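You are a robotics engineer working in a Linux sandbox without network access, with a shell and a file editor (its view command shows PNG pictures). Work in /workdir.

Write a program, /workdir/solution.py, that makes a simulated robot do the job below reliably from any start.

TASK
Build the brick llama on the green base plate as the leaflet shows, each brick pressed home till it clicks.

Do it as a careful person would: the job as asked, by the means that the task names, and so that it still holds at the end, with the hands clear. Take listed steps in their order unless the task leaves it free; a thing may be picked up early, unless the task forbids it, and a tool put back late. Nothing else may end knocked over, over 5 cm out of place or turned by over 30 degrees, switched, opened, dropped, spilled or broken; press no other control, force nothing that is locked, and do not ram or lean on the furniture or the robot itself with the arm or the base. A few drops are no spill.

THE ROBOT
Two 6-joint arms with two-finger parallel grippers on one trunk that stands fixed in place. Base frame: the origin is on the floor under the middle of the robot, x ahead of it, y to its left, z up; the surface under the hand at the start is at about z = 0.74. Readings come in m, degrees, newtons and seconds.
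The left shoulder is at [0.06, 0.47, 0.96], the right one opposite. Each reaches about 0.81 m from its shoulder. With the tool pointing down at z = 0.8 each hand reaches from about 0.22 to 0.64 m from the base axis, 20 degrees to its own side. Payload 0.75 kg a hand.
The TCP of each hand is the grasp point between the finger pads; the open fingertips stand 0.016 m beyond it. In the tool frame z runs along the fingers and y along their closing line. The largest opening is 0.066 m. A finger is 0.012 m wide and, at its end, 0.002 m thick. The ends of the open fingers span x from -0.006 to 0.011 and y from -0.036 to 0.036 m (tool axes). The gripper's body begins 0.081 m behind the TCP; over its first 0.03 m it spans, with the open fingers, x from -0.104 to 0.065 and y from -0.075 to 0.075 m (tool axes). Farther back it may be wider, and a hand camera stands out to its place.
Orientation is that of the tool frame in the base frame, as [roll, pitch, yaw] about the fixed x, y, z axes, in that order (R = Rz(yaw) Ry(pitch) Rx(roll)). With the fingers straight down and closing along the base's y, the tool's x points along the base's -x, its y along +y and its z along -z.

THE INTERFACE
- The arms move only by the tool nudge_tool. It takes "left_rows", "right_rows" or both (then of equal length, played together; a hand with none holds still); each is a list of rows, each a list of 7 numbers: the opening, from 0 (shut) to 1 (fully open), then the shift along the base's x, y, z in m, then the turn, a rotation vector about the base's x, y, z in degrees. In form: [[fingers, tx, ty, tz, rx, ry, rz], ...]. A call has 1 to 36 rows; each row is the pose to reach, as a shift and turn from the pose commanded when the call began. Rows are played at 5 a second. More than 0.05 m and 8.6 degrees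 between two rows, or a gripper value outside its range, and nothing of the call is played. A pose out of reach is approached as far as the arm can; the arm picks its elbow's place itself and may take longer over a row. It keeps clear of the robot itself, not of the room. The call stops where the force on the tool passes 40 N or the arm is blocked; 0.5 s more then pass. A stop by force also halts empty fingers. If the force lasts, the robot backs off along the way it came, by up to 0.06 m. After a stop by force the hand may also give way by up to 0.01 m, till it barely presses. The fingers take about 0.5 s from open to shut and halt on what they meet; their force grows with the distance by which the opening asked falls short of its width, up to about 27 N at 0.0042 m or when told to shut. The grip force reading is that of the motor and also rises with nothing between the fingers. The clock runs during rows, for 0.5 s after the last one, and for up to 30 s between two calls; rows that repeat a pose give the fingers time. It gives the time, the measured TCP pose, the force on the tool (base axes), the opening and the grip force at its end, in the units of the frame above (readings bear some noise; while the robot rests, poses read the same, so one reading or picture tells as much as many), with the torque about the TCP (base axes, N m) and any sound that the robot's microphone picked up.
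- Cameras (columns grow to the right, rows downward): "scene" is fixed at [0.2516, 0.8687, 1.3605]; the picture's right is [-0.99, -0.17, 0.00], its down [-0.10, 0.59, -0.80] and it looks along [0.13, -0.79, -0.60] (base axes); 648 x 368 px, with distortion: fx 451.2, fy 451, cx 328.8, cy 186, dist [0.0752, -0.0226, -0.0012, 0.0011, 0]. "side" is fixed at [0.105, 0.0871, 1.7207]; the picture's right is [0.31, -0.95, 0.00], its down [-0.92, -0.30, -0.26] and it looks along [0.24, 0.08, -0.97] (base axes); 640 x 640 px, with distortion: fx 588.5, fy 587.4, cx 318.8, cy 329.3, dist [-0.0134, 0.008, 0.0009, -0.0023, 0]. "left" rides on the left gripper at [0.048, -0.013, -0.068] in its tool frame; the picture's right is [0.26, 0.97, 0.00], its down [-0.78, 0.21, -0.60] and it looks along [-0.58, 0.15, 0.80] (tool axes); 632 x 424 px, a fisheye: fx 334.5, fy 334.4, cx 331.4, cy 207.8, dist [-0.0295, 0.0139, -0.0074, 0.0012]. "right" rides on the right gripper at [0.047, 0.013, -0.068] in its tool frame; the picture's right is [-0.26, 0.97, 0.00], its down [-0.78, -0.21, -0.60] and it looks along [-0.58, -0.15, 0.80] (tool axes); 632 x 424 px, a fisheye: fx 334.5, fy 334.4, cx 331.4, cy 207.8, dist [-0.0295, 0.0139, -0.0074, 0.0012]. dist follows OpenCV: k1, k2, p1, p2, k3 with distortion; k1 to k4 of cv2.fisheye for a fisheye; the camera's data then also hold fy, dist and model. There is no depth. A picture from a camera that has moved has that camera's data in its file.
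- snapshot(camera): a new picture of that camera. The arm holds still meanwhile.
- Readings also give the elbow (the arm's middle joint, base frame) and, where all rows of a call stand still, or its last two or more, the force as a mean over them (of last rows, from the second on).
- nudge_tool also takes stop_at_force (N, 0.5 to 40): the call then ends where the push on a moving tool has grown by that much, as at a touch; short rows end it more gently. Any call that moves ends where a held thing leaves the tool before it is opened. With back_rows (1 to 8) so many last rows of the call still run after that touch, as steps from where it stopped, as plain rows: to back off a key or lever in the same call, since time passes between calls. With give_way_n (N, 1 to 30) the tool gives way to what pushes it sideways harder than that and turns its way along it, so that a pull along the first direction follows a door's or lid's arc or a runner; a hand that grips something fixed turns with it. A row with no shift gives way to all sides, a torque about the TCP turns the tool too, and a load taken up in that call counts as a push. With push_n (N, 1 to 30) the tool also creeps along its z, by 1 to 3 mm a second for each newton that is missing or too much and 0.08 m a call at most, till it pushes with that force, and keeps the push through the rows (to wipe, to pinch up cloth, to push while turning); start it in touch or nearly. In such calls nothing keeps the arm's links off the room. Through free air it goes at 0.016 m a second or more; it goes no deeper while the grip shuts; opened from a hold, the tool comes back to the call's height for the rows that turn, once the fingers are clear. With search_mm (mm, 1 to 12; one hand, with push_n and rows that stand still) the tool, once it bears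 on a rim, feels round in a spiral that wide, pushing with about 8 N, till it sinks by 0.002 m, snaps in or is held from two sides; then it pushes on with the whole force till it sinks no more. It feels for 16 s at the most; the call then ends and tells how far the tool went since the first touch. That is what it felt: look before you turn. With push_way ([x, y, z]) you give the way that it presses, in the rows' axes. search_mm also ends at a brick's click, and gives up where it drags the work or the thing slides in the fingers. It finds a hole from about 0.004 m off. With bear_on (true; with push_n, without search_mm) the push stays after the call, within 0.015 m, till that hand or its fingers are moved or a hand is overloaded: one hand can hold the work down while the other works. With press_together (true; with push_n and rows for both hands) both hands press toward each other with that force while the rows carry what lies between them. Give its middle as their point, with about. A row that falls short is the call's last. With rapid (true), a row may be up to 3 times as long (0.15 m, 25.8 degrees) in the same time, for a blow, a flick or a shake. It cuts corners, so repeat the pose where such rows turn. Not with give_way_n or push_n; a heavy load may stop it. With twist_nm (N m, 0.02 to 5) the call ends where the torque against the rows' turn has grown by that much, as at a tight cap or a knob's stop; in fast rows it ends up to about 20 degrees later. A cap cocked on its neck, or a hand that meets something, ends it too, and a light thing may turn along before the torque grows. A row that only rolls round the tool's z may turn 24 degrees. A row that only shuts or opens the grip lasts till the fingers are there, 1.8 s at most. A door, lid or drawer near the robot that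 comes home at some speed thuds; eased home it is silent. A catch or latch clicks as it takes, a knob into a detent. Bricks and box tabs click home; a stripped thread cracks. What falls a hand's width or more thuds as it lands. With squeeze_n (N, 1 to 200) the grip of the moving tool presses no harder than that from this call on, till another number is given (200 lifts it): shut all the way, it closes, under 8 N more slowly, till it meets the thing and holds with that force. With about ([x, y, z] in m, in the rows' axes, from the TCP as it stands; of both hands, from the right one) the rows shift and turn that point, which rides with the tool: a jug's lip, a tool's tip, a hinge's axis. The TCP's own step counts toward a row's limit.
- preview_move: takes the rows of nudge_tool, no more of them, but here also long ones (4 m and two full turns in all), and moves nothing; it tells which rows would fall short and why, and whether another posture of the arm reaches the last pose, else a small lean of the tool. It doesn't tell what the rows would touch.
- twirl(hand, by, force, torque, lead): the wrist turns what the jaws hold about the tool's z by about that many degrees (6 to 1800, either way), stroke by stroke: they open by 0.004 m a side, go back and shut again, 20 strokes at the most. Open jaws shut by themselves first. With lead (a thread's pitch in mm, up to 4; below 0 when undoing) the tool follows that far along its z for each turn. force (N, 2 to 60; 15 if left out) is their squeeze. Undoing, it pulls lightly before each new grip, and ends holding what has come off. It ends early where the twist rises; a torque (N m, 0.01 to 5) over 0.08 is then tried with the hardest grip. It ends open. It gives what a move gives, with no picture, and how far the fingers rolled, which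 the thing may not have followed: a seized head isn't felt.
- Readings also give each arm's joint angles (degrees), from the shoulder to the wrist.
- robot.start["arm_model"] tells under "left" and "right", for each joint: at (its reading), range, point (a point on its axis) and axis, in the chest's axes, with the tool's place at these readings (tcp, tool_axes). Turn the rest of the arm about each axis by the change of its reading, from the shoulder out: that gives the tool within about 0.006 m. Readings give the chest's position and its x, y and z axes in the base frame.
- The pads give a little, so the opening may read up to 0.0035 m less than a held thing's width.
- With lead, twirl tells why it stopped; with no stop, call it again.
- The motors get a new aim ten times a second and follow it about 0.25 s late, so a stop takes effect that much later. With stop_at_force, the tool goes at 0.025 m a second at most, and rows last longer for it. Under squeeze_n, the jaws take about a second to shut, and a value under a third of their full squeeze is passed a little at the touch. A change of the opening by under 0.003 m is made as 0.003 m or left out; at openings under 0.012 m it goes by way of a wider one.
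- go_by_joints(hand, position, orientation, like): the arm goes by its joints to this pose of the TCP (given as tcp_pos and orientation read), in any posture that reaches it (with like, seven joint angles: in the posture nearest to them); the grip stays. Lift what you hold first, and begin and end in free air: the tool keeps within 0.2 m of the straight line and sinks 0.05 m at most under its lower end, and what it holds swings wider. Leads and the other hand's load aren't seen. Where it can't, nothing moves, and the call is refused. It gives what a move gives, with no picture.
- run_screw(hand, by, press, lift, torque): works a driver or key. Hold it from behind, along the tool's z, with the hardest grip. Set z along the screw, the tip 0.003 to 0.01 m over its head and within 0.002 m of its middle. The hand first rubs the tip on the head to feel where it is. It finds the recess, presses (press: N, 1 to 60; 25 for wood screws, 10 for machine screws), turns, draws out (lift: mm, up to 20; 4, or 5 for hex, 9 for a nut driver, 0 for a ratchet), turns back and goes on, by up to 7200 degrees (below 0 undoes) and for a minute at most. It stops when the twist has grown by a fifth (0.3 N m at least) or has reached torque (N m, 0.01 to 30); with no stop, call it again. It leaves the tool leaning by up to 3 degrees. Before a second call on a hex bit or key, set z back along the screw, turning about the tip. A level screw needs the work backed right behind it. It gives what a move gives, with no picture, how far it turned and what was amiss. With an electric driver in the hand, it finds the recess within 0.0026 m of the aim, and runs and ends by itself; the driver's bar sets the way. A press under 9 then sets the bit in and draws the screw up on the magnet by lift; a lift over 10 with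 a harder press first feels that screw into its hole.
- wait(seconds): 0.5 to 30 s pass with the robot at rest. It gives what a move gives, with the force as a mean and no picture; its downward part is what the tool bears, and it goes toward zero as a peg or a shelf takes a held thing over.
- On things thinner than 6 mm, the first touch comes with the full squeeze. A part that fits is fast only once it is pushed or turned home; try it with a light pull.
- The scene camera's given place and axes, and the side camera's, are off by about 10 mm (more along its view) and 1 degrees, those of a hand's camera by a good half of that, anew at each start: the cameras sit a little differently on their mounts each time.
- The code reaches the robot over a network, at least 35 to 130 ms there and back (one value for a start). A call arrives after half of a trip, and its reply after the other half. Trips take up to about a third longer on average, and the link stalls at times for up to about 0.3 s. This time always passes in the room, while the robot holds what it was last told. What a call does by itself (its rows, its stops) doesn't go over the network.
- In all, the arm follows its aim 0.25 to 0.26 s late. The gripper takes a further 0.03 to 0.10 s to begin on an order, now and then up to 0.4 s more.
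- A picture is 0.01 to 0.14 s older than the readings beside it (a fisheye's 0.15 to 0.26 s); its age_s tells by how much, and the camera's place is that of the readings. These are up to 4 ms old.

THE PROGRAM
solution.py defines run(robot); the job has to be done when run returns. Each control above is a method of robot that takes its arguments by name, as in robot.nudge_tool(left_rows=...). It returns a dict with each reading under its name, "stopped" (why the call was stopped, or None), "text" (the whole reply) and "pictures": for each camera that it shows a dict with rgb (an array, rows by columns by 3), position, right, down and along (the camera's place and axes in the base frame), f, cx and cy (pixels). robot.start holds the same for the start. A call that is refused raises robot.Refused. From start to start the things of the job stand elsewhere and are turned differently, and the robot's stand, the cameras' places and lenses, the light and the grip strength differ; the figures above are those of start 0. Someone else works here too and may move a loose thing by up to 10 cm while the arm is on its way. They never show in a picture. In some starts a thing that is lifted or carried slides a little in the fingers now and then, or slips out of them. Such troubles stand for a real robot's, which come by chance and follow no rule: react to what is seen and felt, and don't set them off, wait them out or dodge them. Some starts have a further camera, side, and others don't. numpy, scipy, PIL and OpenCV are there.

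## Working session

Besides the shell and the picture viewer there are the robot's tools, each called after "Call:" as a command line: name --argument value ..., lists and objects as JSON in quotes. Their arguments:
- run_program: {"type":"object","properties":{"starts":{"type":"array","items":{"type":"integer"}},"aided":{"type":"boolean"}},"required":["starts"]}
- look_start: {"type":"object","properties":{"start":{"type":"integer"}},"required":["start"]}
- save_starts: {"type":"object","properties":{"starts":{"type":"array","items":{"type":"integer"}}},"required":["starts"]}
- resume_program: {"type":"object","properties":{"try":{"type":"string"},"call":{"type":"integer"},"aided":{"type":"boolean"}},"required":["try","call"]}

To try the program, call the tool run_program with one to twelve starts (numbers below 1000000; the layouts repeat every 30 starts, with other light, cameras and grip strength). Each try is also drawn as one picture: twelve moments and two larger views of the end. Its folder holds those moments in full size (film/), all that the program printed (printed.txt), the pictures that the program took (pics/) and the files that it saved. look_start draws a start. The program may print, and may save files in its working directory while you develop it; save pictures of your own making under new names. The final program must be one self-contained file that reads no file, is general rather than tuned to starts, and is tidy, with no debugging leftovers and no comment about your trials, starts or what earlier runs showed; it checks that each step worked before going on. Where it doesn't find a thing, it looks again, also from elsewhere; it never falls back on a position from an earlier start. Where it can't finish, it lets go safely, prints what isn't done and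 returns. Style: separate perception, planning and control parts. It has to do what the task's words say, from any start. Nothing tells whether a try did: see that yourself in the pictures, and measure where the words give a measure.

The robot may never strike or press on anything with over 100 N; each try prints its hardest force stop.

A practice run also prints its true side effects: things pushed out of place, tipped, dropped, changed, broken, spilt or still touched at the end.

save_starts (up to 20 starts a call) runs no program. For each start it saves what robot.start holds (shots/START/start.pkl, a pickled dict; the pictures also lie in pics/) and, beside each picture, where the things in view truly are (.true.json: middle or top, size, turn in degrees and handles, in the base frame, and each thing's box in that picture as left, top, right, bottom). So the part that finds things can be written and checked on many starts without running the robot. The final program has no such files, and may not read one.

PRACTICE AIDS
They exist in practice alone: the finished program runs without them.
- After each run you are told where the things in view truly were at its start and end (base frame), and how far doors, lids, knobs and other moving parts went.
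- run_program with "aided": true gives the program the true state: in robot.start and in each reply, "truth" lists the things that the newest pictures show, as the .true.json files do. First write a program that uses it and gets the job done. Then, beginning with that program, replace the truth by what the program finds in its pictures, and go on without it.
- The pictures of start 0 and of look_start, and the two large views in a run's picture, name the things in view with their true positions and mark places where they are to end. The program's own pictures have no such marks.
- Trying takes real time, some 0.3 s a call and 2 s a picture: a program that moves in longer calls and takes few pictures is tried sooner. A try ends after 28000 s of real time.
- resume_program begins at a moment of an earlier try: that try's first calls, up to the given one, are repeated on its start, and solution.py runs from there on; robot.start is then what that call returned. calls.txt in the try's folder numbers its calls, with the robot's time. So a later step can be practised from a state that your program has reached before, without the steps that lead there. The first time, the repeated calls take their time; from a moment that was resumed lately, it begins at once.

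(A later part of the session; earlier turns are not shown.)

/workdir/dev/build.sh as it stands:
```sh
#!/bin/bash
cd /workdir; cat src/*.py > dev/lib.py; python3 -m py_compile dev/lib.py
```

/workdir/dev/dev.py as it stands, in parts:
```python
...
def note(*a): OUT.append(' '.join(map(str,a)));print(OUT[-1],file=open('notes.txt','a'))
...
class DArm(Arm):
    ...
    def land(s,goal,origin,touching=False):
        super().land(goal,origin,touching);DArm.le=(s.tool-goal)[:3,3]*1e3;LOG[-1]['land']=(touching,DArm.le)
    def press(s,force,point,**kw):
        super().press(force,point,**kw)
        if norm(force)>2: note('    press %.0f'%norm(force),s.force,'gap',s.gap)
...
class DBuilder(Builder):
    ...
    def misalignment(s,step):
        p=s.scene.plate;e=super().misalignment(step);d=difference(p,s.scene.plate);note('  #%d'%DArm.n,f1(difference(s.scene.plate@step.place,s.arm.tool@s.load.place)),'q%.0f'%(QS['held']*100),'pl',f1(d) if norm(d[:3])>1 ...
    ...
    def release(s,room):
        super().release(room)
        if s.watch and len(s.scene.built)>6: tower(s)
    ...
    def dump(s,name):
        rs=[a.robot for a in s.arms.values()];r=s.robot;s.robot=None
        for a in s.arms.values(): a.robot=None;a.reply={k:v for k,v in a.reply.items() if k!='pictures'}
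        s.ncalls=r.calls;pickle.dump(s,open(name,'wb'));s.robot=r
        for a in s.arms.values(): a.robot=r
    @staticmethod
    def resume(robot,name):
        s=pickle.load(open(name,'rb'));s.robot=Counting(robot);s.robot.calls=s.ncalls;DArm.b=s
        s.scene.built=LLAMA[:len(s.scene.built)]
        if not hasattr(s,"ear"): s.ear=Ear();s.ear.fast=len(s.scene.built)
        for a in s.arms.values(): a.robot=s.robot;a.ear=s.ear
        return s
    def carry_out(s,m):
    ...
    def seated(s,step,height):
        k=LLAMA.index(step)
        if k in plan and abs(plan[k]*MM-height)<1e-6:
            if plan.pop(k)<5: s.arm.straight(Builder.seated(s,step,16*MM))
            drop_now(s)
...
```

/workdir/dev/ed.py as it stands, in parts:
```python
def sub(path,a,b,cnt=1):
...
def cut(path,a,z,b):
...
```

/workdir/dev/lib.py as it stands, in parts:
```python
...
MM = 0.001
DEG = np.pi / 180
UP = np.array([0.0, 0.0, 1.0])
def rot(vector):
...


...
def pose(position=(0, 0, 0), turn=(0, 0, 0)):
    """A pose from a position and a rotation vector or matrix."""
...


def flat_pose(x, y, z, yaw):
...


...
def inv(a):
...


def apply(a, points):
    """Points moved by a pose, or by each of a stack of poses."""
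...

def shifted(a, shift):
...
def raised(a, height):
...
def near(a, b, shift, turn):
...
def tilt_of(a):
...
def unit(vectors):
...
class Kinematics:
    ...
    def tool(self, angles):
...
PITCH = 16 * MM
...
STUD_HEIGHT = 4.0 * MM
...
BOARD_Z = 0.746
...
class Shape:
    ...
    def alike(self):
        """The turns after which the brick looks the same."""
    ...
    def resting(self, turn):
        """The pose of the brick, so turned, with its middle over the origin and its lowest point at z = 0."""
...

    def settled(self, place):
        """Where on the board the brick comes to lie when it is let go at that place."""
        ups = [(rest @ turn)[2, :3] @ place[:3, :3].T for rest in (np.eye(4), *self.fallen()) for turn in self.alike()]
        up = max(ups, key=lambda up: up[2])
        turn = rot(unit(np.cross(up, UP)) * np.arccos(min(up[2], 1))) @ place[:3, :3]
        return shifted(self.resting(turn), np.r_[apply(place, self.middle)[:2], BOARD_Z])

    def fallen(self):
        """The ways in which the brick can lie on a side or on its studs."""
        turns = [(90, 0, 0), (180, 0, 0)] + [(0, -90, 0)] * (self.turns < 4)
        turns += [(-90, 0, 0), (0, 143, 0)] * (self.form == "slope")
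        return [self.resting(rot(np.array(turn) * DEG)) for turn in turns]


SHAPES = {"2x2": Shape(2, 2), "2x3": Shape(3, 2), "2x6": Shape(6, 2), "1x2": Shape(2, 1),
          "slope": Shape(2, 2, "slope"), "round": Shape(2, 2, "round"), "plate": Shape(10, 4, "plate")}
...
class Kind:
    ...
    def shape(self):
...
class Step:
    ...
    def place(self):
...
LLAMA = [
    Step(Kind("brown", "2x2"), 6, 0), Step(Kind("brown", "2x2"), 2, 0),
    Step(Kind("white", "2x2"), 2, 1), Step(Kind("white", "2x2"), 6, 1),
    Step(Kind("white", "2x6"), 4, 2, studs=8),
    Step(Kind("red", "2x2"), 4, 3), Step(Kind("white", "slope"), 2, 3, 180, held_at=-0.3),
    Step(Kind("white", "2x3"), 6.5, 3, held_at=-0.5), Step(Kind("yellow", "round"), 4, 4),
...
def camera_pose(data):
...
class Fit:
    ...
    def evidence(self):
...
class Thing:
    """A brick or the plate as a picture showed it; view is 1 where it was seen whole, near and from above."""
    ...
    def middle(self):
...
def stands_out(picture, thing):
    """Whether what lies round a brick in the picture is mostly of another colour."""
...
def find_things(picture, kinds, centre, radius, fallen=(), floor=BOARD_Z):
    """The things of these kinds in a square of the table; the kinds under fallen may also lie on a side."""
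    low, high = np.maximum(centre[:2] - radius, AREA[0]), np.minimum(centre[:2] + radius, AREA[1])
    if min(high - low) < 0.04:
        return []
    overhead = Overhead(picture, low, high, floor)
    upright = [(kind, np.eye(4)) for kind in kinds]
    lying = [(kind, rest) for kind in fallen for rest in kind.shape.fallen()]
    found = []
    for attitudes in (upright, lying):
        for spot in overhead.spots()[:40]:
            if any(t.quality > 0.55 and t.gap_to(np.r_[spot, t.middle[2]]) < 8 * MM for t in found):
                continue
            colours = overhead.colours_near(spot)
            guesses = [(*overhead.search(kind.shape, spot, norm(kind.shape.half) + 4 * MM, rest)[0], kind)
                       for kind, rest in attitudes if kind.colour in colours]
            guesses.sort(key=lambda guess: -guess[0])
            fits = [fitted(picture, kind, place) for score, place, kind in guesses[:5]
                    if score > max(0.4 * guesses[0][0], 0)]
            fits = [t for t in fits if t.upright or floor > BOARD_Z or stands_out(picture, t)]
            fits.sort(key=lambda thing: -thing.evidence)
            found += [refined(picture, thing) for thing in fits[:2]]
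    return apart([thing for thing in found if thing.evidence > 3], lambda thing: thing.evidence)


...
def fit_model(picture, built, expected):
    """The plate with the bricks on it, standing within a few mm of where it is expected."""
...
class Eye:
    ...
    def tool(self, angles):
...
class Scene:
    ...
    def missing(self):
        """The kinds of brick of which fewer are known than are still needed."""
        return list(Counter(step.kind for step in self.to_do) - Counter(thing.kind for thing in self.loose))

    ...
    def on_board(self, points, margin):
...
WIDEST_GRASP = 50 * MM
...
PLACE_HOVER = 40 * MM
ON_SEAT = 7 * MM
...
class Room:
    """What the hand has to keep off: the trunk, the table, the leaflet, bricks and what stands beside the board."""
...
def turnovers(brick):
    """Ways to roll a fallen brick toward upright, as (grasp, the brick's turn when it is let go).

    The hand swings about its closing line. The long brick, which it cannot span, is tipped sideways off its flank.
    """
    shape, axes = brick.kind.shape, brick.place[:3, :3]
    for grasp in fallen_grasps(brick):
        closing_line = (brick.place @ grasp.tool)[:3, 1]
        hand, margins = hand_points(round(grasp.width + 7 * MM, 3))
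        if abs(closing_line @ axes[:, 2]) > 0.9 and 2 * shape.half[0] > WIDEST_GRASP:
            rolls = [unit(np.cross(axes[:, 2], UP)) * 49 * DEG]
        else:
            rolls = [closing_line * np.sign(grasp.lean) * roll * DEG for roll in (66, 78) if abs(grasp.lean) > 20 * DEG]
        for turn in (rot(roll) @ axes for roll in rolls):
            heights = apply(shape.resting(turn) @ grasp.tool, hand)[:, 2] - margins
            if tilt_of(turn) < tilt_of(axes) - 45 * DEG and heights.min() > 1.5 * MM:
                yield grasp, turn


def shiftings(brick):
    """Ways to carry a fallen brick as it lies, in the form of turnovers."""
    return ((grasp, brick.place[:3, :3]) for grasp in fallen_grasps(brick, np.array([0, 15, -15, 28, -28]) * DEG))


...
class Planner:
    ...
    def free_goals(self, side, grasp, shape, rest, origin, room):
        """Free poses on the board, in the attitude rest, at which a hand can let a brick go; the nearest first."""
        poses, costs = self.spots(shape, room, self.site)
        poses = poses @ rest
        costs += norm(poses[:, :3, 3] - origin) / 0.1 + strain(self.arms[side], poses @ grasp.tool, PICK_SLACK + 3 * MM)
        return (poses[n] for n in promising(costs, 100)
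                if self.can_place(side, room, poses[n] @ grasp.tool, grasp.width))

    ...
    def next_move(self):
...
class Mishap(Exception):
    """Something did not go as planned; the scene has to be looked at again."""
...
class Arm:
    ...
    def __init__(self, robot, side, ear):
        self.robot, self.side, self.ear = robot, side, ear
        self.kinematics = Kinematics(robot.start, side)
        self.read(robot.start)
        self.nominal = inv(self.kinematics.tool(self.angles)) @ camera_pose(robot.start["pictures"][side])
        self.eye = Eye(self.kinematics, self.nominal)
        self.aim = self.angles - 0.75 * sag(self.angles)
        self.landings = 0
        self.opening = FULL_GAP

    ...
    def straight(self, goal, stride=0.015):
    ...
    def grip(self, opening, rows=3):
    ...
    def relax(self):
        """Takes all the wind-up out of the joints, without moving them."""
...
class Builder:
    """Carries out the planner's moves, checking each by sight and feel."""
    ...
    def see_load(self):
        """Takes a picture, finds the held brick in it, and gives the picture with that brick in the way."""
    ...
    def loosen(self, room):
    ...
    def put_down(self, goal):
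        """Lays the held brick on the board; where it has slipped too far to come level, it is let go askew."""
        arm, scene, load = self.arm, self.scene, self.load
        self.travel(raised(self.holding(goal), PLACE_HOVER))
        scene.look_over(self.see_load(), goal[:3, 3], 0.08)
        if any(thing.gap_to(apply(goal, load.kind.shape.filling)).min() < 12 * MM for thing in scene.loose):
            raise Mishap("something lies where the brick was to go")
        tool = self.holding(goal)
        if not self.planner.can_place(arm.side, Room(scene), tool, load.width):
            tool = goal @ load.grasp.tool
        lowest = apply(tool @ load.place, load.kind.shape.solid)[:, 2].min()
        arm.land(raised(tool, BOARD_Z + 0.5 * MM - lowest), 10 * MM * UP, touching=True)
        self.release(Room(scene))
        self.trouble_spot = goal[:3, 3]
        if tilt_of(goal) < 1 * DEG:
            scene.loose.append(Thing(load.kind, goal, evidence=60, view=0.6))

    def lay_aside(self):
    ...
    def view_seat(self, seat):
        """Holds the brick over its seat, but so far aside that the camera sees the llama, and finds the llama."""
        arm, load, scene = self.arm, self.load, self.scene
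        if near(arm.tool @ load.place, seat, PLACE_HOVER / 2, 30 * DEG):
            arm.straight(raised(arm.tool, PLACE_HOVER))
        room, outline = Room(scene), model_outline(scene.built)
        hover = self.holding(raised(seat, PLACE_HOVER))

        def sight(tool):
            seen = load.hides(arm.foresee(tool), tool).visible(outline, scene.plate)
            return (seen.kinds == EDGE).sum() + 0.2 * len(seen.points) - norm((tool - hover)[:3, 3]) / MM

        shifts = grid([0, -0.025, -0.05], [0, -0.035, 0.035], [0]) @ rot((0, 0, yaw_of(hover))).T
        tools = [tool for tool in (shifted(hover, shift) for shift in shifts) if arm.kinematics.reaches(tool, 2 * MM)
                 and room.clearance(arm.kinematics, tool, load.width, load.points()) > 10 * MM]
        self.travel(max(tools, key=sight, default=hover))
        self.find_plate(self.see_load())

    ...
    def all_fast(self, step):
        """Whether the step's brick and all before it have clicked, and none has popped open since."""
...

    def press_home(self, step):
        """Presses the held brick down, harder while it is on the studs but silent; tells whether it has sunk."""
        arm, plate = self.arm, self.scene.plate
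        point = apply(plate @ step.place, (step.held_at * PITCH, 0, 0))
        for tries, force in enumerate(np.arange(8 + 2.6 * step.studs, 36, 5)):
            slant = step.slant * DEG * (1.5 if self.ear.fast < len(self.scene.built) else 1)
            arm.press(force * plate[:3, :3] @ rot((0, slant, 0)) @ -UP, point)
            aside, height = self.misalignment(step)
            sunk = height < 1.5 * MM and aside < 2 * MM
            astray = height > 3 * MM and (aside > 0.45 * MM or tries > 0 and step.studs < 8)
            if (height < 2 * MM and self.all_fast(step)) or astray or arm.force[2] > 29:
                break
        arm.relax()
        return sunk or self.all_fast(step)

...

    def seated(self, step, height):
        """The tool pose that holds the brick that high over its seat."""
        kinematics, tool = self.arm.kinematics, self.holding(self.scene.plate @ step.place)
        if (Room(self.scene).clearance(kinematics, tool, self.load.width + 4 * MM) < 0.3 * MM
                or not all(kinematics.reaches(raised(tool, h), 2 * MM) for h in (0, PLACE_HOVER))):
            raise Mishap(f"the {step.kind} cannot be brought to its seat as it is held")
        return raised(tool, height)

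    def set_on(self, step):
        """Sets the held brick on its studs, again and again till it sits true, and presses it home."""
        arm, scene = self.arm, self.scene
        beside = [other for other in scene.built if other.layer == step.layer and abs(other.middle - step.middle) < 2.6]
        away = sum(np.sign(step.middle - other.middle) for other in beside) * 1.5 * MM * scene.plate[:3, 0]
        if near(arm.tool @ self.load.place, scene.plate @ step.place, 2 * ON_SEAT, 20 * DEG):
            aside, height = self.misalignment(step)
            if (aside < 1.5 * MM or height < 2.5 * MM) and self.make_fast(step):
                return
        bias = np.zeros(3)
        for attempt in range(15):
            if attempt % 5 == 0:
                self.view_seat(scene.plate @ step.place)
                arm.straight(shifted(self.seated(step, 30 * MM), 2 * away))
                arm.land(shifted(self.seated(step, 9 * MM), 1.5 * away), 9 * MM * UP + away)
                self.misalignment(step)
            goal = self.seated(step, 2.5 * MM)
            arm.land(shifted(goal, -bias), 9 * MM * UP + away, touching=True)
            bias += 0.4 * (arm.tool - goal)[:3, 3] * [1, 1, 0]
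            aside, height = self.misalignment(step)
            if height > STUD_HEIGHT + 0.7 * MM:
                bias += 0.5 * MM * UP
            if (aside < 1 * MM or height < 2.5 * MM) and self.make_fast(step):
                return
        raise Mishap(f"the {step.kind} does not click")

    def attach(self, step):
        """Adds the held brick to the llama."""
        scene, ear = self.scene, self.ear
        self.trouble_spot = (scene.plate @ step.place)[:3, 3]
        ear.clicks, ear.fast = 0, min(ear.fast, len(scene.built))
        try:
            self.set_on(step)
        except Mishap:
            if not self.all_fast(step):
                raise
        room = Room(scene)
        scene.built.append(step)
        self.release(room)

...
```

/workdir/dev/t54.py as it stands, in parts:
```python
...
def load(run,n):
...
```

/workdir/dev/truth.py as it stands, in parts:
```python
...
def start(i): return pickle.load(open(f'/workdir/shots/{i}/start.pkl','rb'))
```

```bash
cd /workdir && cat dev/ed.py && cat > dev/e70.py <<'E'
from ed import *
sub(D,'''            fits = [t for t in fits if t.upright or floor > BOARD_Z or stands_out(picture, t)]
''','''            fits = [t for t in fits if t.upright or floor > BOARD_Z or t.quality > 0.65 or stands_out(picture, t)]
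''')
cut(B,'    def settled(self, place):','    def fallen(self):','''    def settled(self, place):
        """Where on the board the brick comes to lie when it is let go at that place: on the face under its middle."""
        rests = [rest @ turn for rest in (np.eye(4), *self.fallen()) for turn in self.alike()]
        rest = max(rests, key=lambda rest: rest[2, :3] @ place[2, :3] / apply(rest, self.middle)[2])
        up = place[:3, :3] @ rest[2, :3]
        turn = rot(unit(np.cross(up, UP)) * np.arccos(min(up[2], 1))) @ place[:3, :3]
        return shifted(self.resting(turn), np.r_[apply(place, self.middle)[:2], BOARD_Z])

''')
cut(G,'''        if abs(closing_line @ axes[:, 2]) > 0.9 and''','def shiftings(brick):','''        if abs(closing_line @ axes[:, 2]) > 0.9 and 2 * shape.half[0] > WIDEST_GRASP:
            axis, rolls = unit(np.cross(axes[:, 2], UP)), [49]
        else:
            axis, rolls = closing_line * np.sign(grasp.lean), [66, 78, 90, 115] * bool(abs(grasp.lean) > 20 * DEG)
        for roll in rolls:
            turn, short = (rot(axis * angle * DEG) @ axes for angle in (roll, roll - 6))
            heights = apply(shape.resting(turn) @ grasp.tool, hand)[:, 2] - margins
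            if heights.min() > 1.5 * MM and tilt_of(shape.settled(pose(turn=short))) < tilt_of(axes) - 45 * DEG:
                yield grasp, turn


''')
cut(I,'    def press_home(self, step):','    def seated(self, step, height):','''    def press_home(self, step, patience):
        """Presses the held brick down, harder while it is on the studs but silent; tells whether it has sunk.

        A brick that stays up is given so many presses if it sits true, and one if it does not.
        """
        arm, plate = self.arm, self.scene.plate
        point = apply(plate @ step.place, (step.held_at * PITCH, 0, 0))
        for presses, force in enumerate(np.arange(8 + 2.6 * step.studs, 36, 5), 1):
            slant = step.slant * DEG * (1.5 if self.ear.fast < len(self.scene.built) else 1)
            arm.press(force * plate[:3, :3] @ rot((0, slant, 0)) @ -UP, point)
            aside, height = self.misalignment(step)
            sunk = height < 1.5 * MM and aside < 2 * MM
            astray = height > 3 * MM and (aside > 0.45 * MM or presses >= patience)
            if (height < 2 * MM and self.all_fast(step)) or astray or arm.force[2] > 29:
                break
        arm.relax()
        return sunk or self.all_fast(step)

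    def make_fast(self, step, patience=4):
        """Presses till all joints have clicked and stay shut when the fingers open; tells whether the brick is on.

        A brick that lies flush after the hardest presses is home, also where its click has not been heard.
        """
        for _ in range(3):
            if (step not in self.scene.built or not self.all_fast(step)) and not self.press_home(step, patience):
                return False
            self.loosen(Room(self.scene, built=[other for other in self.scene.built if other is not step]))
            if self.all_fast(step):
                return True
            self.arm.grip(0, rows=5)
        self.ear.fast += self.ear.clicks == 0
        return True

''')
sub(I,'''        if near(arm.tool @ load.place, seat, PLACE_HOVER / 2, 30 * DEG):
            arm.straight(raised(arm.tool, PLACE_HOVER))
        room, outline''','''        room, outline''')
cut(I,'    def set_on(self, step):','    def attach(self, step):','''    def feel_for_studs(self, step, patience):
        """Sets the held brick on its studs, some times over till it sits true; tells whether it has gone home."""
        arm, scene = self.arm, self.scene
        beside = [other for other in scene.built if other.layer == step.layer and abs(other.middle - step.middle) < 2.6]
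        away = sum(np.sign(step.middle - other.middle) for other in beside) * 1.5 * MM * scene.plate[:3, 0]
        arm.straight(shifted(self.seated(step, 30 * MM), 2 * away))
        arm.land(shifted(self.seated(step, 9 * MM), 1.5 * away), 9 * MM * UP + away)
        self.misalignment(step)
        bias = np.zeros(3)
        for _ in range(5):
            goal = self.seated(step, 2.5 * MM)
            arm.land(shifted(goal, -bias), 9 * MM * UP + away, touching=True)
            bias += 0.4 * (arm.tool - goal)[:3, 3] * [1, 1, 0]
            aside, height = self.misalignment(step)
            if height > STUD_HEIGHT + 0.7 * MM:
                bias += 0.5 * MM * UP
            if (aside < 1 * MM or height < 2.5 * MM) and self.make_fast(step, patience):
                return True
        return False

    def comes_off(self):
        """Lifts the held brick off the studs and tells whether it came alone; a plate that comes along is put back."""
        arm, scene, low = self.arm, self.scene, self.arm.tool
        arm.straight(raised(low, 15 * MM))
        picture = self.see_load()
        stays, follows = (fit_model(picture, scene.built, move @ scene.plate) for move in (np.eye(4), arm.tool @ inv(low)))
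        if follows.evidence() > max(stays.evidence(), 0) + 20:
            arm.land(low, 10 * MM * UP, touching=True)
            return False
        arm.straight(raised(low, PLACE_HOVER))
        return True

    def set_on(self, step):
        """Brings the held brick to its studs, unless it is on them, and presses it home, harder with each round."""
        scene = self.scene
        for patience in (2, 3, 4):
            if near(self.arm.tool @ self.load.place, scene.plate @ step.place, 2 * ON_SEAT, 20 * DEG):
                aside, height = self.misalignment(step)
                if (aside < 1.5 * MM or height < 2.5 * MM) and self.make_fast(step, patience):
                    return
                if not self.comes_off():
                    continue
            self.view_seat(scene.plate @ step.place)
            if self.feel_for_studs(step, patience):
                return
        if not self.comes_off():
            self.release(Room(scene))
        raise Mishap(f"the {step.kind} does not click")

''')
E
cd dev && python3 e70.py && cd .. && sh dev/build.sh && cat dev/res.sh dev/plain.py && python3 dev/t61.py | grep -v cand && (timeout 500 python3 dev/t52.py 1 40 | tail -15)
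```

```text
def sub(path,a,b,cnt=1):
    path='/workdir/src/'+path
    s=open(path).read();assert s.count(a)>=1,(path,a);open(path,'w').write(s.replace(a,b,cnt))
def cut(path,a,z,b):
    path='/workdir/src/'+path
    s=open(path).read();i=s.index(a);j=s.index(z,i) if z else len(s);open(path,'w').write(s[:i]+b+s[j:])
A,B,C,D,E,F,G,H,I='a_geometry.py b_kit.py c_fit.py d_detect.py e_calibrate.py f_scene.py g_plan.py h_arm.py i_build.py'.split()
#!/bin/bash
# res.sh RUN CALL [extra python]
cat > /workdir/solution.py <<EOF
import sys; sys.path.insert(0,'/workdir/dev')
from dev import *
def run(robot):
    b=DBuilder.resume(robot,'/workdir/runs/$1/state_$2.pkl')
    ${3:-pass}
    drive(b)
EOF
import sys; sys.path.insert(0,'/workdir/dev')
from dev import *
def run(robot):
    drive(DBuilder(robot))
30
  found [357. 245. 761.] tilt 179 q0.76 e109 v0.40
  found [245. 215. 752.] tilt 14 q0.39 e16 v0.09
31
  found [357. 244. 761.] tilt 179 q0.75 e170 v0.72
32
  found [357. 245. 761.] tilt 179 q0.74 e165 v0.73
  found [276.  59. 759.] tilt 13 q0.49 e6 v0.00
56
  found [357. 246. 760.] tilt 180 q0.81 e152 v0.80
57
  found [357. 244. 761.] tilt 178 q0.80 e182 v0.79
65
  found [357. 245. 761.] tilt 179 q0.75 e169 v0.73
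  found [276.  59. 759.] tilt 14 q0.45 e5 v0.00
start54 7 brown 1x2 1 [327 363] free 86  l l-24 s0 w15 ->[350, 375]/90(0s) l l-30 s0 w15 ->[350, 375]/0(0s) OK
start38 2 beige 2x3 2 [373 264] free 29  l l-24 s0 w31 ->[350, 240]/0(0s) OK
start57 4 red 2x2 0 [449 165] free 7  l l-30 s0 w31 ->[395, 225]/0(0s) OK
start38 7 white 2x2 0 [577  27] free 61  l l35 s15 w23 ->[560, 15]/90(0s) r l48 s0 w31 ->[560, 0]/0(0s) OK
start53 12 white slope 4 [318 140] free 86  l l0 s0 w31 ->[320, 135]/143(0s) l l-35 s0 w31 ->[320, 135]/0(0s) OK
start53 12 white slope 2 [341  45] free 25  l l-40 s0 w31 ->[320, 60]/0(0s) OK
start46 9 beige 2x3 0 [ 565 -168] free 48  r l8 s0 w47 ->[545, -195]/90(1s) r l24 s0 w47 ->[545, -195]/0(0s) OK
start54 13 white slope 4 [427  60] free 50  l l0 s0 w31 ->[425, 60]/143(0s) l l44 s0 w31 ->[425, 60]/0(0s) OK
start53 12 brown 1x2 1 [370  -6] free 75  l l-24 s0 w15 ->[410, 45]/90(2s) r l35 s0 w15 ->[440, 30]/0(0s) OK
start54 13 white slope 3 [360 110] free 93  r l-40 s0 w31 ->[365, 90]/0(0s) OK
start53 7 pink 2x2 1 [362  58] free 13  l l-24 s0 w31 ->[350, 30]/90(0s) r l35 s0 w31 ->[515, -30]/0(0s) OK
start39 11 brown 1x2 2 [342 100] free 19  l l24 s0 w23 ->[350, 210]/90(0s) l l-40 s0 w15 ->[350, 210]/0(0s) OK
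start57 10 white slope 2 [440 192] free 42  l l-40 s0 w31 ->[425, 195]/0(0s) OK
start39 3 white slope 3 [326 198] free 40  l l-40 s0 w31 ->[350, 270]/0(0s) OK
start57 11 brown 1x2 0 [356  93] free 20  l l-8 s0 w31 ->[335, 75]/90(0s) r l-30 s0 w31 ->[470, 0]/0(0s) OK
```

```bash
cd /workdir && grep -c "look #" runs/03[3-9]*/notes.txt | tr '\n' ' '
```

```text
runs/033_start32/notes.txt:3 runs/033_start38/notes.txt:8 runs/033_start41/notes.txt:2 runs/033_start46/notes.txt:5 runs/034_start39/notes.txt:3 runs/034_start53/notes.txt:2 runs/034_start54/notes.txt:2 runs/034_start57/notes.txt:8 runs/035_start54/notes.txt:16 runs/036_start33/notes.txt:70 runs/036_start52/notes.txt:112 runs/038_start66/notes.txt:52 runs/038_start67/notes.txt:70 runs/039_start70/notes.txt:3 runs/039_start72/notes.txt:31 runs/039_start74/notes.txt:5 runs/039_start75/notes.txt:2 runs/039_start77/notes.txt:3 runs/039_start78/notes.txt:2 
```

```bash
cd /workdir && (timeout 560 python3 dev/t49.py 039_start72 > /tmp/a.txt 2>&1 & timeout 560 python3 dev/t49.py 033_start38 034_start57 039_start74 033_start46 > /tmp/b.txt 2>&1; wait); cat /tmp/a.txt /tmp/b.txt | awk 'NF>4' | cut -c1-200; wc -l /tmp/a.txt /tmp/b.txt; grep -n "" dev/t52.py | head -30
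```

```text
72 86 L11 17s white slope [530.  96. 847.] t139 q0.66 e39 v0.31 [True]
72 87 L11 7s white slope [620. 369. 762.] t87 q0.64 e43 v0.48 [False]
46 2 L0 8s white slope [251.  49. 762.] t85 q0.78 e58 v0.53 [False]
  31 /tmp/a.txt
  26 /tmp/b.txt
  57 total
1:from t51 import *
2:import glob,random
3:seed=int(sys.argv[1]);rng=np.random.default_rng(seed);random.seed(seed)
4:files=sorted(glob.glob('/workdir/runs/03[34]_start*/state_*.pkl'))
5:for n in range(int(sys.argv[2])):
6:    f=random.choice(files);b=pickle.load(open(f,'rb'));sc=b.scene;sc.built=LLAMA[:len(sc.built)]
7:    if not sc.loose or sc.plate is None: continue
8:    t=random.choice(sc.loose);sh=t.kind.shape;rests=sh.fallen();k=rng.integers(len(rests))
9:    room=Room(sc,[t])
10:    while True:
11:        src=t.middle if rng.random()<0.5 else sc.plate[:3,3]
12:        xy=src[:2]+rng.normal(0,0.04,2)
13:        pl=flat_pose(*xy,BOARD_Z,rng.uniform(0,6.28))@rests[k]
14:        if room.distance(apply(pl,box_skin(sh.box[[0,-1]].T,5*MM))).min()>3*MM and sc.on_board(pl[None,:3,3],0)[0]: break
15:    t.place=pl;d=room.distance(apply(pl,box_skin(sh.box[[0,-1]].T,5*MM))).min()
16:    print(f.split('/')[-2][4:],len(sc.built),t.kind,k,(xy*1e3).round().astype(int),'free %.0f'%(d*1e3),sim(b.planner,t),flush=True)
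```

```bash
cd /workdir && sed -i 's/t.quality > 0.65 or stands_out/t.evidence > 70 or stands_out/' src/d_detect.py && sh dev/build.sh && (timeout 280 python3 dev/t52.py 2 150 > /tmp/a.txt 2>&1 & timeout 280 python3 dev/t52.py 3 150 > /tmp/b.txt 2>&1; wait); cat /tmp/a.txt /tmp/b.txt | wc -l;  cat /tmp/a.txt /tmp/b.txt | grep -v OK | cut -c1-200;  cat /tmp/a.txt /tmp/b.txt | grep 2x6 | cut -c1-200; sed -n 1,60p dev/t51.py
```

```text
300
start54 1 white 2x3 1 [628 -13] free 52  STUCK(0s)
start32 1 white slope 4 [574 -19] free 3  STUCK(0s)
start53 0 red 2x2 0 [650 -32] free 9  STUCK(0s)
start54 8 brown 1x2 2 [590 132] free 38  STUCK(0s)
start38 9 white 2x2 0 [646  48] free 6  STUCK(0s)
start57 8 white slope 4 [516  48] free 16  STUCK(0s)
start46 3 white 2x6 2 [601 190] free 35  l l-24 s0 w31 ->[575, 165]/0(0s) OK
start38 4 white 2x6 0 [341  10] free 35  r l0 s0 w23 ->[335, 30]/0(0s) OK
start46 0 white 2x6 0 [265 221] free 8  l l-8 s0 w23 ->[380, 165]/0(0s) OK
start32 3 white 2x6 2 [486 200] free 43  l l-24 s0 w31 ->[560, 180]/0(0s) OK
start39 0 white 2x6 0 [403 267] free 36  l l0 s0 w23 ->[395, 285]/0(0s) OK
start46 0 white 2x6 0 [593 163] free 3  l l24 s15 w23 ->[575, 195]/90(0s) l l8 s0 w23 ->[365, -165]/0(0s) OK
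start53 2 white 2x6 2 [ 397 -200] free 11  r l-40 s0 w31 ->[545, -45]/0(0s) OK
start39 3 white 2x6 1 [353 327] free 24  l l-24 s0 w31 ->[575, 105]/90(0s) l l-30 s0 w23 ->[575, 90]/0(1s) OK
start53 4 white 2x6 1 [576 108] free 47  l l-30 s0 w31 ->[575, 0]/90(0s) r l40 s0 w23 ->[575, 0]/0(0s) OK
start57 1 white 2x6 0 [513 273] free 22  l l0 s0 w23 ->[545, 240]/0(1s) OK
start38 11 white 2x6 2 [436 233] free 22  l l-8 s0 w23 ->[395, 150]/0(1s) OK
start57 0 white 2x6 0 [535 255] free 24  l l0 s0 w23 ->[500, 240]/0(0s) OK
start38 1 white 2x6 0 [331  92] free 49  l l0 s0 w23 ->[335, 75]/0(0s) OK
start54 3 white 2x6 2 [633 371] free 59  l l-16 s0 w23 ->[455, 345]/0(0s) OK
start38 3 white 2x6 0 [328  56] free 24  l l0 s0 w23 ->[335, 30]/0(0s) OK
start46 0 white 2x6 2 [496  11] free 6  l l-40 s0 w31 ->[380, -165]/0(1s) OK
from dev import *
import lib
def sim(p,t,verbose=True):
    out=''
    for k in range(5):
        if t.upright: return out+' OK'
        t0=time.time();m=p.turn_over(t)
        if m is None: return out+' STUCK(%.0fs)'%(time.time()-t0)
        t.place=t.kind.shape.settled(m.goal)
        out+=' %s l%.0f s%.0f w%.0f ->%s/%.0f(%.0fs)'%(m.side[0],m.grasp.lean/DEG,m.grasp.skew/DEG,m.grasp.width*1e3,(t.middle[:2]*1e3).round().astype(int).tolist(),tilt_of(t.place)/DEG,time.time()-t0)
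    return out+' LONG'
if __name__=='__main__':
  for f in ['runs/036_start33/state_266.pkl','runs/036_start52/state_073.pkl']:
    b=pickle.load(open('/workdir/'+f,'rb'));b.scene.built=LLAMA[:len(b.scene.built)]
    for t in b.scene.loose:
        if not t.upright: print(t.kind,sim(b.planner,t))
```

```bash
cd /workdir && cat >> dev/dev.py <<'E'
def inject_refuse(plan):
    """dev only: the first n presses of these steps are left out"""
    def press_home(s,step,patience):
        k=LLAMA.index(step)
        if plan.get(k,0)>0: plan[k]-=1;note('    refused');return False
        return Builder.press_home(s,step,patience)
    def comes_off(s):
        r=Builder.comes_off(s);note('    comes_off #%d'%DArm.n,r);return r
    DBuilder.press_home=press_home;DBuilder.comes_off=comes_off
E
dev/res.sh 040_start81 137 "LIMIT.update(sweeps=8,moves=12);inject_refuse({0:7,2:7})"; cat solution.py; ls runs/040_start81/*.pkl | tr '\n' ' '
```

```text
import sys; sys.path.insert(0,'/workdir/dev')
from dev import *
def run(robot):
    b=DBuilder.resume(robot,'/workdir/runs/040_start81/state_137.pkl')
    LIMIT.update(sweeps=8,moves=12);inject_refuse({0:7,2:7})
    drive(b)
runs/040_start81/log.pkl runs/040_start81/shots.pkl runs/040_start81/state_032.pkl runs/040_start81/state_043.pkl runs/040_start81/state_045.pkl runs/040_start81/state_056.pkl runs/040_start81/state_059.pkl runs/040_start81/state_069.pkl runs/040_start81/state_071.pkl runs/040_start81/state_081.pkl runs/040_start81/state_083.pkl runs/040_start81/state_095.pkl runs/040_start81/state_097.pkl runs/040_start81/state_108.pkl runs/040_start81/state_110.pkl runs/040_start81/state_121.pkl runs/040_start81/state_123.pkl runs/040_start81/state_134.pkl runs/040_start81/state_137.pkl runs/040_start81/state_147.pkl runs/040_start81/state_149.pkl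 runs/040_start81/state_159.pkl runs/040_start81/state_165.pkl runs/040_start81/state_176.pkl runs/040_start81/state_195.pkl runs/040_start81/state_213.pkl runs/040_start81/state_234.pkl runs/040_start81/state_253.pkl runs/040_start81/state_255.pkl runs/040_start81/state_257.pkl runs/040_start81/state_259.pkl runs/040_start81/state_261.pkl runs/040_start81/state_265.pkl runs/040_start81/state_267.pkl runs/040_start81/state_273.pkl runs/040_start81/state_275.pkl runs/040_start81/state_277.pkl runs/040_start81/state_280.pkl runs/040_start81/state_282.pkl runs/040_start81/state_284.pkl runs/040_start81/state_286.pkl runs/040_start81/state_288.pkl runs/040_start81/state_294.pkl runs/040_start81/state_296.pkl runs/040_start81/state_306.pkl 
```

Call:
resume_program --try "040_start81" --call 137

```text
start 81: the program ran to its end; ended at 1023 s after 144 calls; force stops 0; side effects: llama on the floor; llama is still touched; picture: runs/041_start81/film.png
truly, at the start (base frame, m): green base plate middle [0.424, 0.073, 0.751], turned 100.0 degrees; brown two-by-two brick middle [0.333, 0.065, 0.758], turned 52.0 degrees; brown two-by-two brick middle [0.284, -0.091, 0.758], turned 103.0 degrees; white two-by-two brick middle [0.573, 0.118, 0.758], turned 33.0 degrees; white two-by-two brick middle [0.589, -0.224, 0.758], turned -154.0 degrees; white two-by-six brick middle [0.297, 0.163, 0.758], turned -84.0 degrees; white two-by-two sloped brick middle [0.522, 0.009, 0.758], turned 74.0 degrees; red two-by-two brick middle [0.587, 0.22, 0.758], turned 88.0 degrees; white two-by-three brick middle [0.452, -0.22, 0.758], turned 142.0 degrees; yellow round brick middle [0.571, -0.111, 0.758], turned -174.0 degrees; pink two-by-two brick middle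 [0.579, 0.039, 0.758], turned -73.0 degrees; white two-by-two brick middle [0.469, -0.047, 0.758], turned -152.0 degrees; beige two-by-three brick middle [0.403, -0.081, 0.758], turned 39.0 degrees; white two-by-two sloped brick middle [0.505, 0.26, 0.756], turned 15.0 degrees; brown one-by-two brick middle [0.455, 0.199, 0.758], turned 35.0 degrees; tennis ball middle [0.467, 0.366, 0.778], turned 58.0 degrees
truly, at the end (base frame, m): green base plate middle [0.424, 0.071, 0.751], turned 100.0 degrees; brown two-by-two brick middle [0.432, 0.024, 0.764], turned 10.0 degrees; brown two-by-two brick middle [0.421, 0.087, 0.764], turned 100.0 degrees; white two-by-two brick middle [0.573, 0.118, 0.758], turned 33.0 degrees; white two-by-two brick middle [0.589, -0.224, 0.758], turned -154.0 degrees; white two-by-six brick middle [0.082, 0.204, 0.031], turned 167.0 degrees; white two-by-two sloped brick middle [0.3, -0.014, 0.758], turned 91.0 degrees; red two-by-two brick middle [0.587, 0.22, 0.758], turned 88.0 degrees; white two-by-three brick middle [0.452, -0.22, 0.758], turned 142.0 degrees; yellow round brick middle [0.571, -0.111, 0.758], turned -174.0 degrees; pink two-by-two brick middle [0.579, 0.039, 0.758], turned -73.0 degrees; white two-by-two brick middle [0.482, -0.114, 0.798], turned 121.0 degrees; beige two-by-three brick middle [0.399, -0.073, 0.758], turned 61.0 degrees; white two-by-two sloped brick middle [0.513, 0.216, 0.758], turned -180.0 degrees; brown one-by-two brick middle [0.433, 0.214, 0.758], turned 2.0 degrees; blue play board middle [0.565, 0.0, 0.743], turned -90.0 degrees
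truly, parts that move: linen box right latch turns from 0 (shut) to 120 (open) degrees: 118 at the start, 118 to 118 on the way, 118 at the end
Traceback (most recent call last):
  File "/workdir/dev/lib.py", line 2171, in view_seat
    self.travel(max(tools, key=sight, default=hover))
                ~~~^^^^^^^^^^^^^^^^^^^^^^^^^^^^^^^^^
  File "/workdir/dev/lib.py", line 2165, in sight
    seen = load.hides(arm.foresee(tool), tool).visible(outline, scene.plate)
                      ~~~~~~~~~~~^^^^^^
  File "/workdir/dev/lib.py", line 1774, in foresee
    return self.picture(self.robot.start["pictures"][self.side], self.kinematics.angles(tool) - self.eye.offsets, self.gap)
                        ~~~~~~~~~~~~~~~~~~~~~~~~~~~~^^^^^^^^^^^
KeyError: 'right'
moves 7 pics 49 pops 0 looks 21 real 923
    t492 travel ['heard: thud, thud']
Mishap: the brown 2x2 does not click.
```

```bash
cd /workdir && cut -c1-170 runs/041_start81/notes.txt | head -90
```

```text
c137 t0 r221 left white 2x6 stage lean -24 skew 0 [391. 181.] -> [340. 188.] head -120
sweep c147 missing ['white 2x6'] True
    t492 travel ['heard: thud, thud']
  look #3 [340. 188.] missing ['white 2x6'] True
c149 t492 r259 left white 2x6 stage lean -40 skew 0 [240. 115.] -> [305. 180.] head -136
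sweep c151 missing ['white 2x6'] True
  look #5 [240. 115.] missing ['white 2x6'] True
  look #6 [240. 115.] missing ['white 2x6'] True
  look #7 [320. 190.] missing ['white 2x6'] True
  look #8 [320.  20.] missing ['white 2x6'] True
  look #9 [320. 360.] missing ['white 2x6'] True
  look #10 [490. 190.] missing ['white 2x6'] True
  look #11 [490.  20.] missing ['white 2x6'] True
  look #12 [ 320. -150.] missing ['white 2x6'] True
  look #13 [490. 360.] missing ['white 2x6'] True
  look #14 [ 490. -150.] missing ['white 2x6'] True
c173 t679 r525 right white slope stage lean 24 skew 0 [532. -17.] -> [305. -15.] head 90
c185 t734 r564 left brown 2x2 step 0 lean 8 skew 0 [288. -93.] -> [427.  85.] head -81
  #19 1.0 0.5 9.8 0.2 0.0 0.6 q59 pl 
  #20 0.0 0.0 3.6 0.3 0.2 -0.1 q60 pl 
    refused
  #21 0.0 0.0 3.5 0.1 0.1 -0.1 q61 pl 
    refused
  #22 -0.0 0.0 3.4 0.3 -0.1 -0.1 q59 pl 
    refused
  #23 -0.0 0.0 3.4 0.0 -0.1 0.1 q61 pl 
    refused
  #24 -0.0 -0.0 3.4 -0.3 0.0 0.0 q60 pl 
    refused
  #25 -0.1 -0.0 3.3 -0.2 0.0 0.1 q60 pl 
    refused
    comes_off #26 False
  #27 0.0 0.0 3.3 -0.1 0.0 0.1 q61 pl 
    refused
    comes_off #28 False
    comes_off #29 False
Mishap: the brown 2x2 does not click.
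sweep c222 missing ['brown 2x2', 'white 2x6'] True
  look #30 [427.  85.] missing ['brown 2x2', 'white 2x6'] True
  look #31 [427.  85.] missing ['white 2x6'] True
  look #32 [490.  20.] missing ['white 2x6'] True
  look #33 [490. 190.] missing ['white 2x6'] True
  look #34 [320.  20.] missing ['white 2x6'] True
  look #35 [320. 190.] missing ['white 2x6'] True
  look #36 [ 490. -150.] missing ['white 2x6'] True
  look #37 [ 320. -150.] missing ['white 2x6'] True
  look #38 [490. 360.] missing ['white 2x6'] True
  look #39 [320. 360.] missing ['white 2x6'] True
c244 t943 r846 left brown 2x2 step 0 lean 0 skew 0 [427.  83.] -> [427.  85.] head -81
  #41 0.1 0.0 3.2 -0.2 -0.3 0.1 q64 pl -1.8 -0.3 -0.3 -0.1 0.3 -0.0
    t964 press ['heard: click']
    press 18 [ 4.5 -2.5 18.9] gap 0.0304
  #42 0.1 0.1 0.3 -0.3 -0.2 0.0 q63 pl 
c255 t970 r869 left brown 2x2 step 1 lean 8 skew 0 [339.  63.] -> [438.  20.] head -81
  #45 1.9 0.6 8.1 -0.0 -0.4 0.1 q59 pl 
  #46 -1.2 -0.6 4.2 -0.2 0.2 0.1 q59 pl 
  #47 -0.1 -0.0 3.6 -0.0 -0.1 -0.2 q60 pl 
    t998 press ['heard: click']
    press 18 [ 2.1 -1.7 15. ] gap 0.0304
  #48 -0.1 0.1 0.1 -0.2 0.3 -0.1 q60 pl 
c275 t1004 r908 right white 2x2 step 2 lean -16 skew 0 [ 486. -118.] -> [438.  21.] head -171
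```

View /workdir/runs/041_start81/film.png

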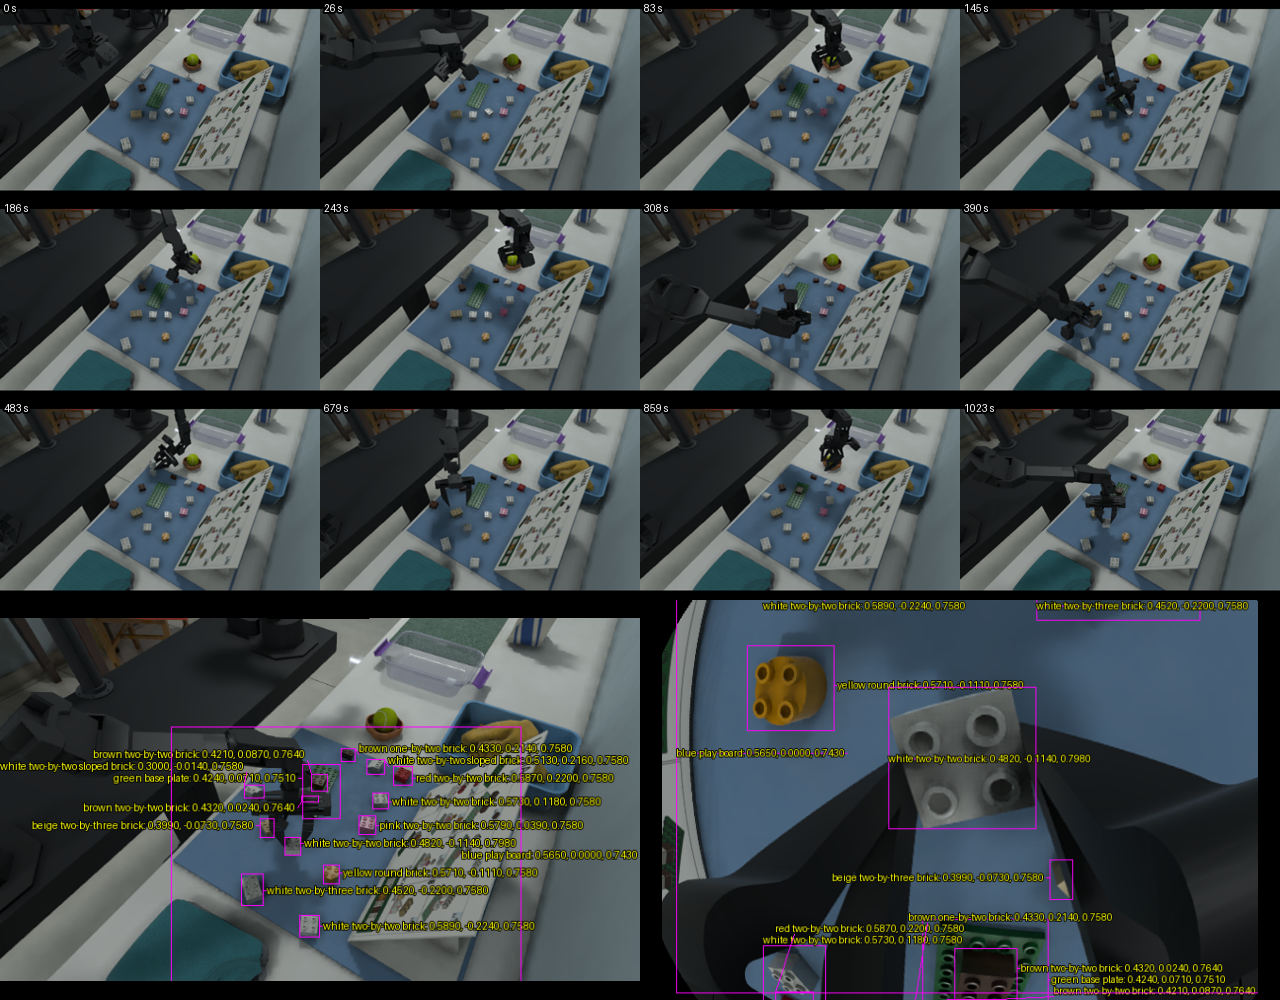

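```bash
cd /workdir && cat > dev/t62.py <<'E'
from dev import *
b=pickle.load(open('runs/041_start81/state_137.pkl','rb'));b.scene.built=LLAMA[:len(b.scene.built)]
m=b.planner.next_move();print('tilt at release',tilt_of(m.goal)/DEG,'tool z',(m.goal@m.grasp.tool)[:3,2],(m.goal@m.grasp.tool)[:3,3]*1e3, 'long axis',m.goal[:3,0])
L=pickle.load(open('runs/041_start81/log.pkl','rb'))
for e in L[:16]:
    if e['kind']=='pic': print('pic',e['n'])
    else: print(e['tool'][:3,3]*1e3,e['tool'][:3,2].round(2),e['F'],e['gap'],'thud' in e['text'])
E
python3 dev/t62.py; python3 dev/show.py 041_start81 1,2,3 "cols=3,crop=(0,0,632,424),scale=.4"
```

```text
tilt at release 89.84302120139655 tool z [-0.46 -0.79 -0.41] [339.88 188.52 802.09] long axis [0. 0. 1.]
[425.76 181.29 825.01] [-0.41  0.   -0.91] [-8.7, 4.9, 1.2] 0.0515 False
pic 1
[401.52 181.3  771.66] [-0.41  0.02 -0.91] [1.8, -0.6, 2.6] 0.0515 False
[400.97 180.98 771.13] [-0.41  0.03 -0.91] [6.2, -2.4, 8.7] 0.031 False
[400.37 180.31 811.61] [-0.41  0.03 -0.91] [0.9, -0.6, -4.4] 0.031 False
[339.96 188.91 841.86] [-0.46 -0.79 -0.41] [4.5, -1.9, -2.9] 0.031 False
pic 2
[339.04 189.93 803.79] [-0.45 -0.8  -0.4 ] [-6.0, 2.1, 7.1] 0.031 False
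[339.15 190.04 803.19] [-0.45 -0.8  -0.4 ] [-3.7, 2.2, 2.8] 0.0518 False
[339.87 190.1  842.3 ] [-0.45 -0.8  -0.4 ] [5.5, -1.6, -4.3] 0.0518 False
[341.76 176.7  888.61] [-0.19  0.16 -0.97] [-1.0, 0.9, -3.6] 0.0659 True
pic 3
[282.76  70.69 847.73] [-0.44  0.46 -0.77] [-6.5, 11.5, 1.1] 0.0518 False
pic 4
[248.72 108.03 885.99] [-0.26  0.   -0.96] [3.9, -6.0, -1.2] 0.0659 False
pic 5
```

View /workdir/v/a.png

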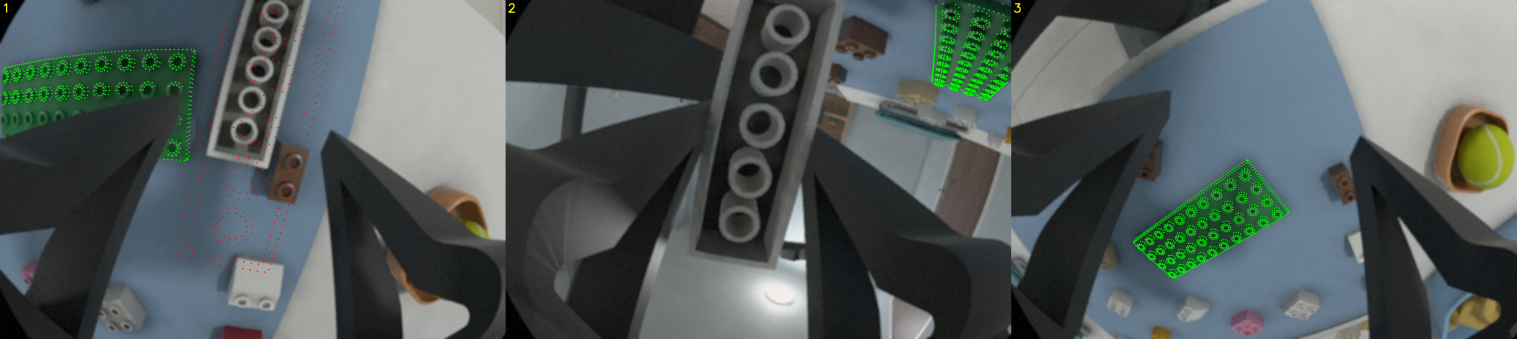

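```bash
cd /workdir && cat > dev/e71.py <<'E'
from ed import *
sub(G,'[66, 78, 90, 115]','[66, 78, 90]')
sub(I,'''        if tilt_of(goal) < 1 * DEG:
            scene.loose.append(Thing(load.kind, goal, evidence=60, view=0.6))
''','''        evidence = 60 if tilt_of(goal) < 1 * DEG else 0
        scene.loose.append(Thing(load.kind, load.kind.shape.settled(goal), evidence=evidence, view=0.6))
''')
sub(F,'''        """The kinds of brick of which fewer are known than are still needed."""
        return list(Counter(step.kind for step in self.to_do) - Counter(thing.kind for thing in self.loose))''',
'''        """The kinds of brick of which fewer are known, and not merely guessed, than are still needed."""
        return list(Counter(step.kind for step in self.to_do) - Counter(t.kind for t in self.loose if t.evidence))''')
sub(G,'''        poses = poses @ rest
''','''        poses, costs = poses @ rest, costs + 2 * ~self.scene.on_board(poses[:, :3, 3], 80 * MM)
''')
sub(H,'''        self.nominal = inv(self.kinematics.tool(self.angles)) @ camera_pose(robot.start["pictures"][side])
''','''        self.first_picture = robot.start["pictures"][side]
        self.nominal = inv(self.kinematics.tool(self.angles)) @ camera_pose(self.first_picture)
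''')
sub(H,'''self.picture(self.robot.start["pictures"][self.side], self''','''self.picture(self.first_picture, self''')
sub('../dev/dev.py','''        for a in s.arms.values(): a.robot=s.robot;a.ear=s.ear
''','''        for a in s.arms.values():
            a.robot=s.robot;a.ear=s.ear
            if not hasattr(a,'first_picture'): a.first_picture=pickle.load(open('/workdir/shots/0/start.pkl','rb'))['pictures'][a.side]
''')
E
cd dev && python3 e71.py && cd .. && sh dev/build.sh && python3 - <<'E'
import sys;sys.path.insert(0,'dev')
from dev import *
for s in SHAPES.values():
    g=flat_pose(.4,.1,BOARD_Z,0.7);print(abs(s.settled(g)-g).max(),end=' ')
E
ls shots | head -3; dev/res.sh 040_start81 137 "LIMIT.update(sweeps=8,moves=7);inject_refuse({2:7})"
```

```text
0.0 0.0 0.0 0.0 0.0 0.0 0.0 0
1
10
```

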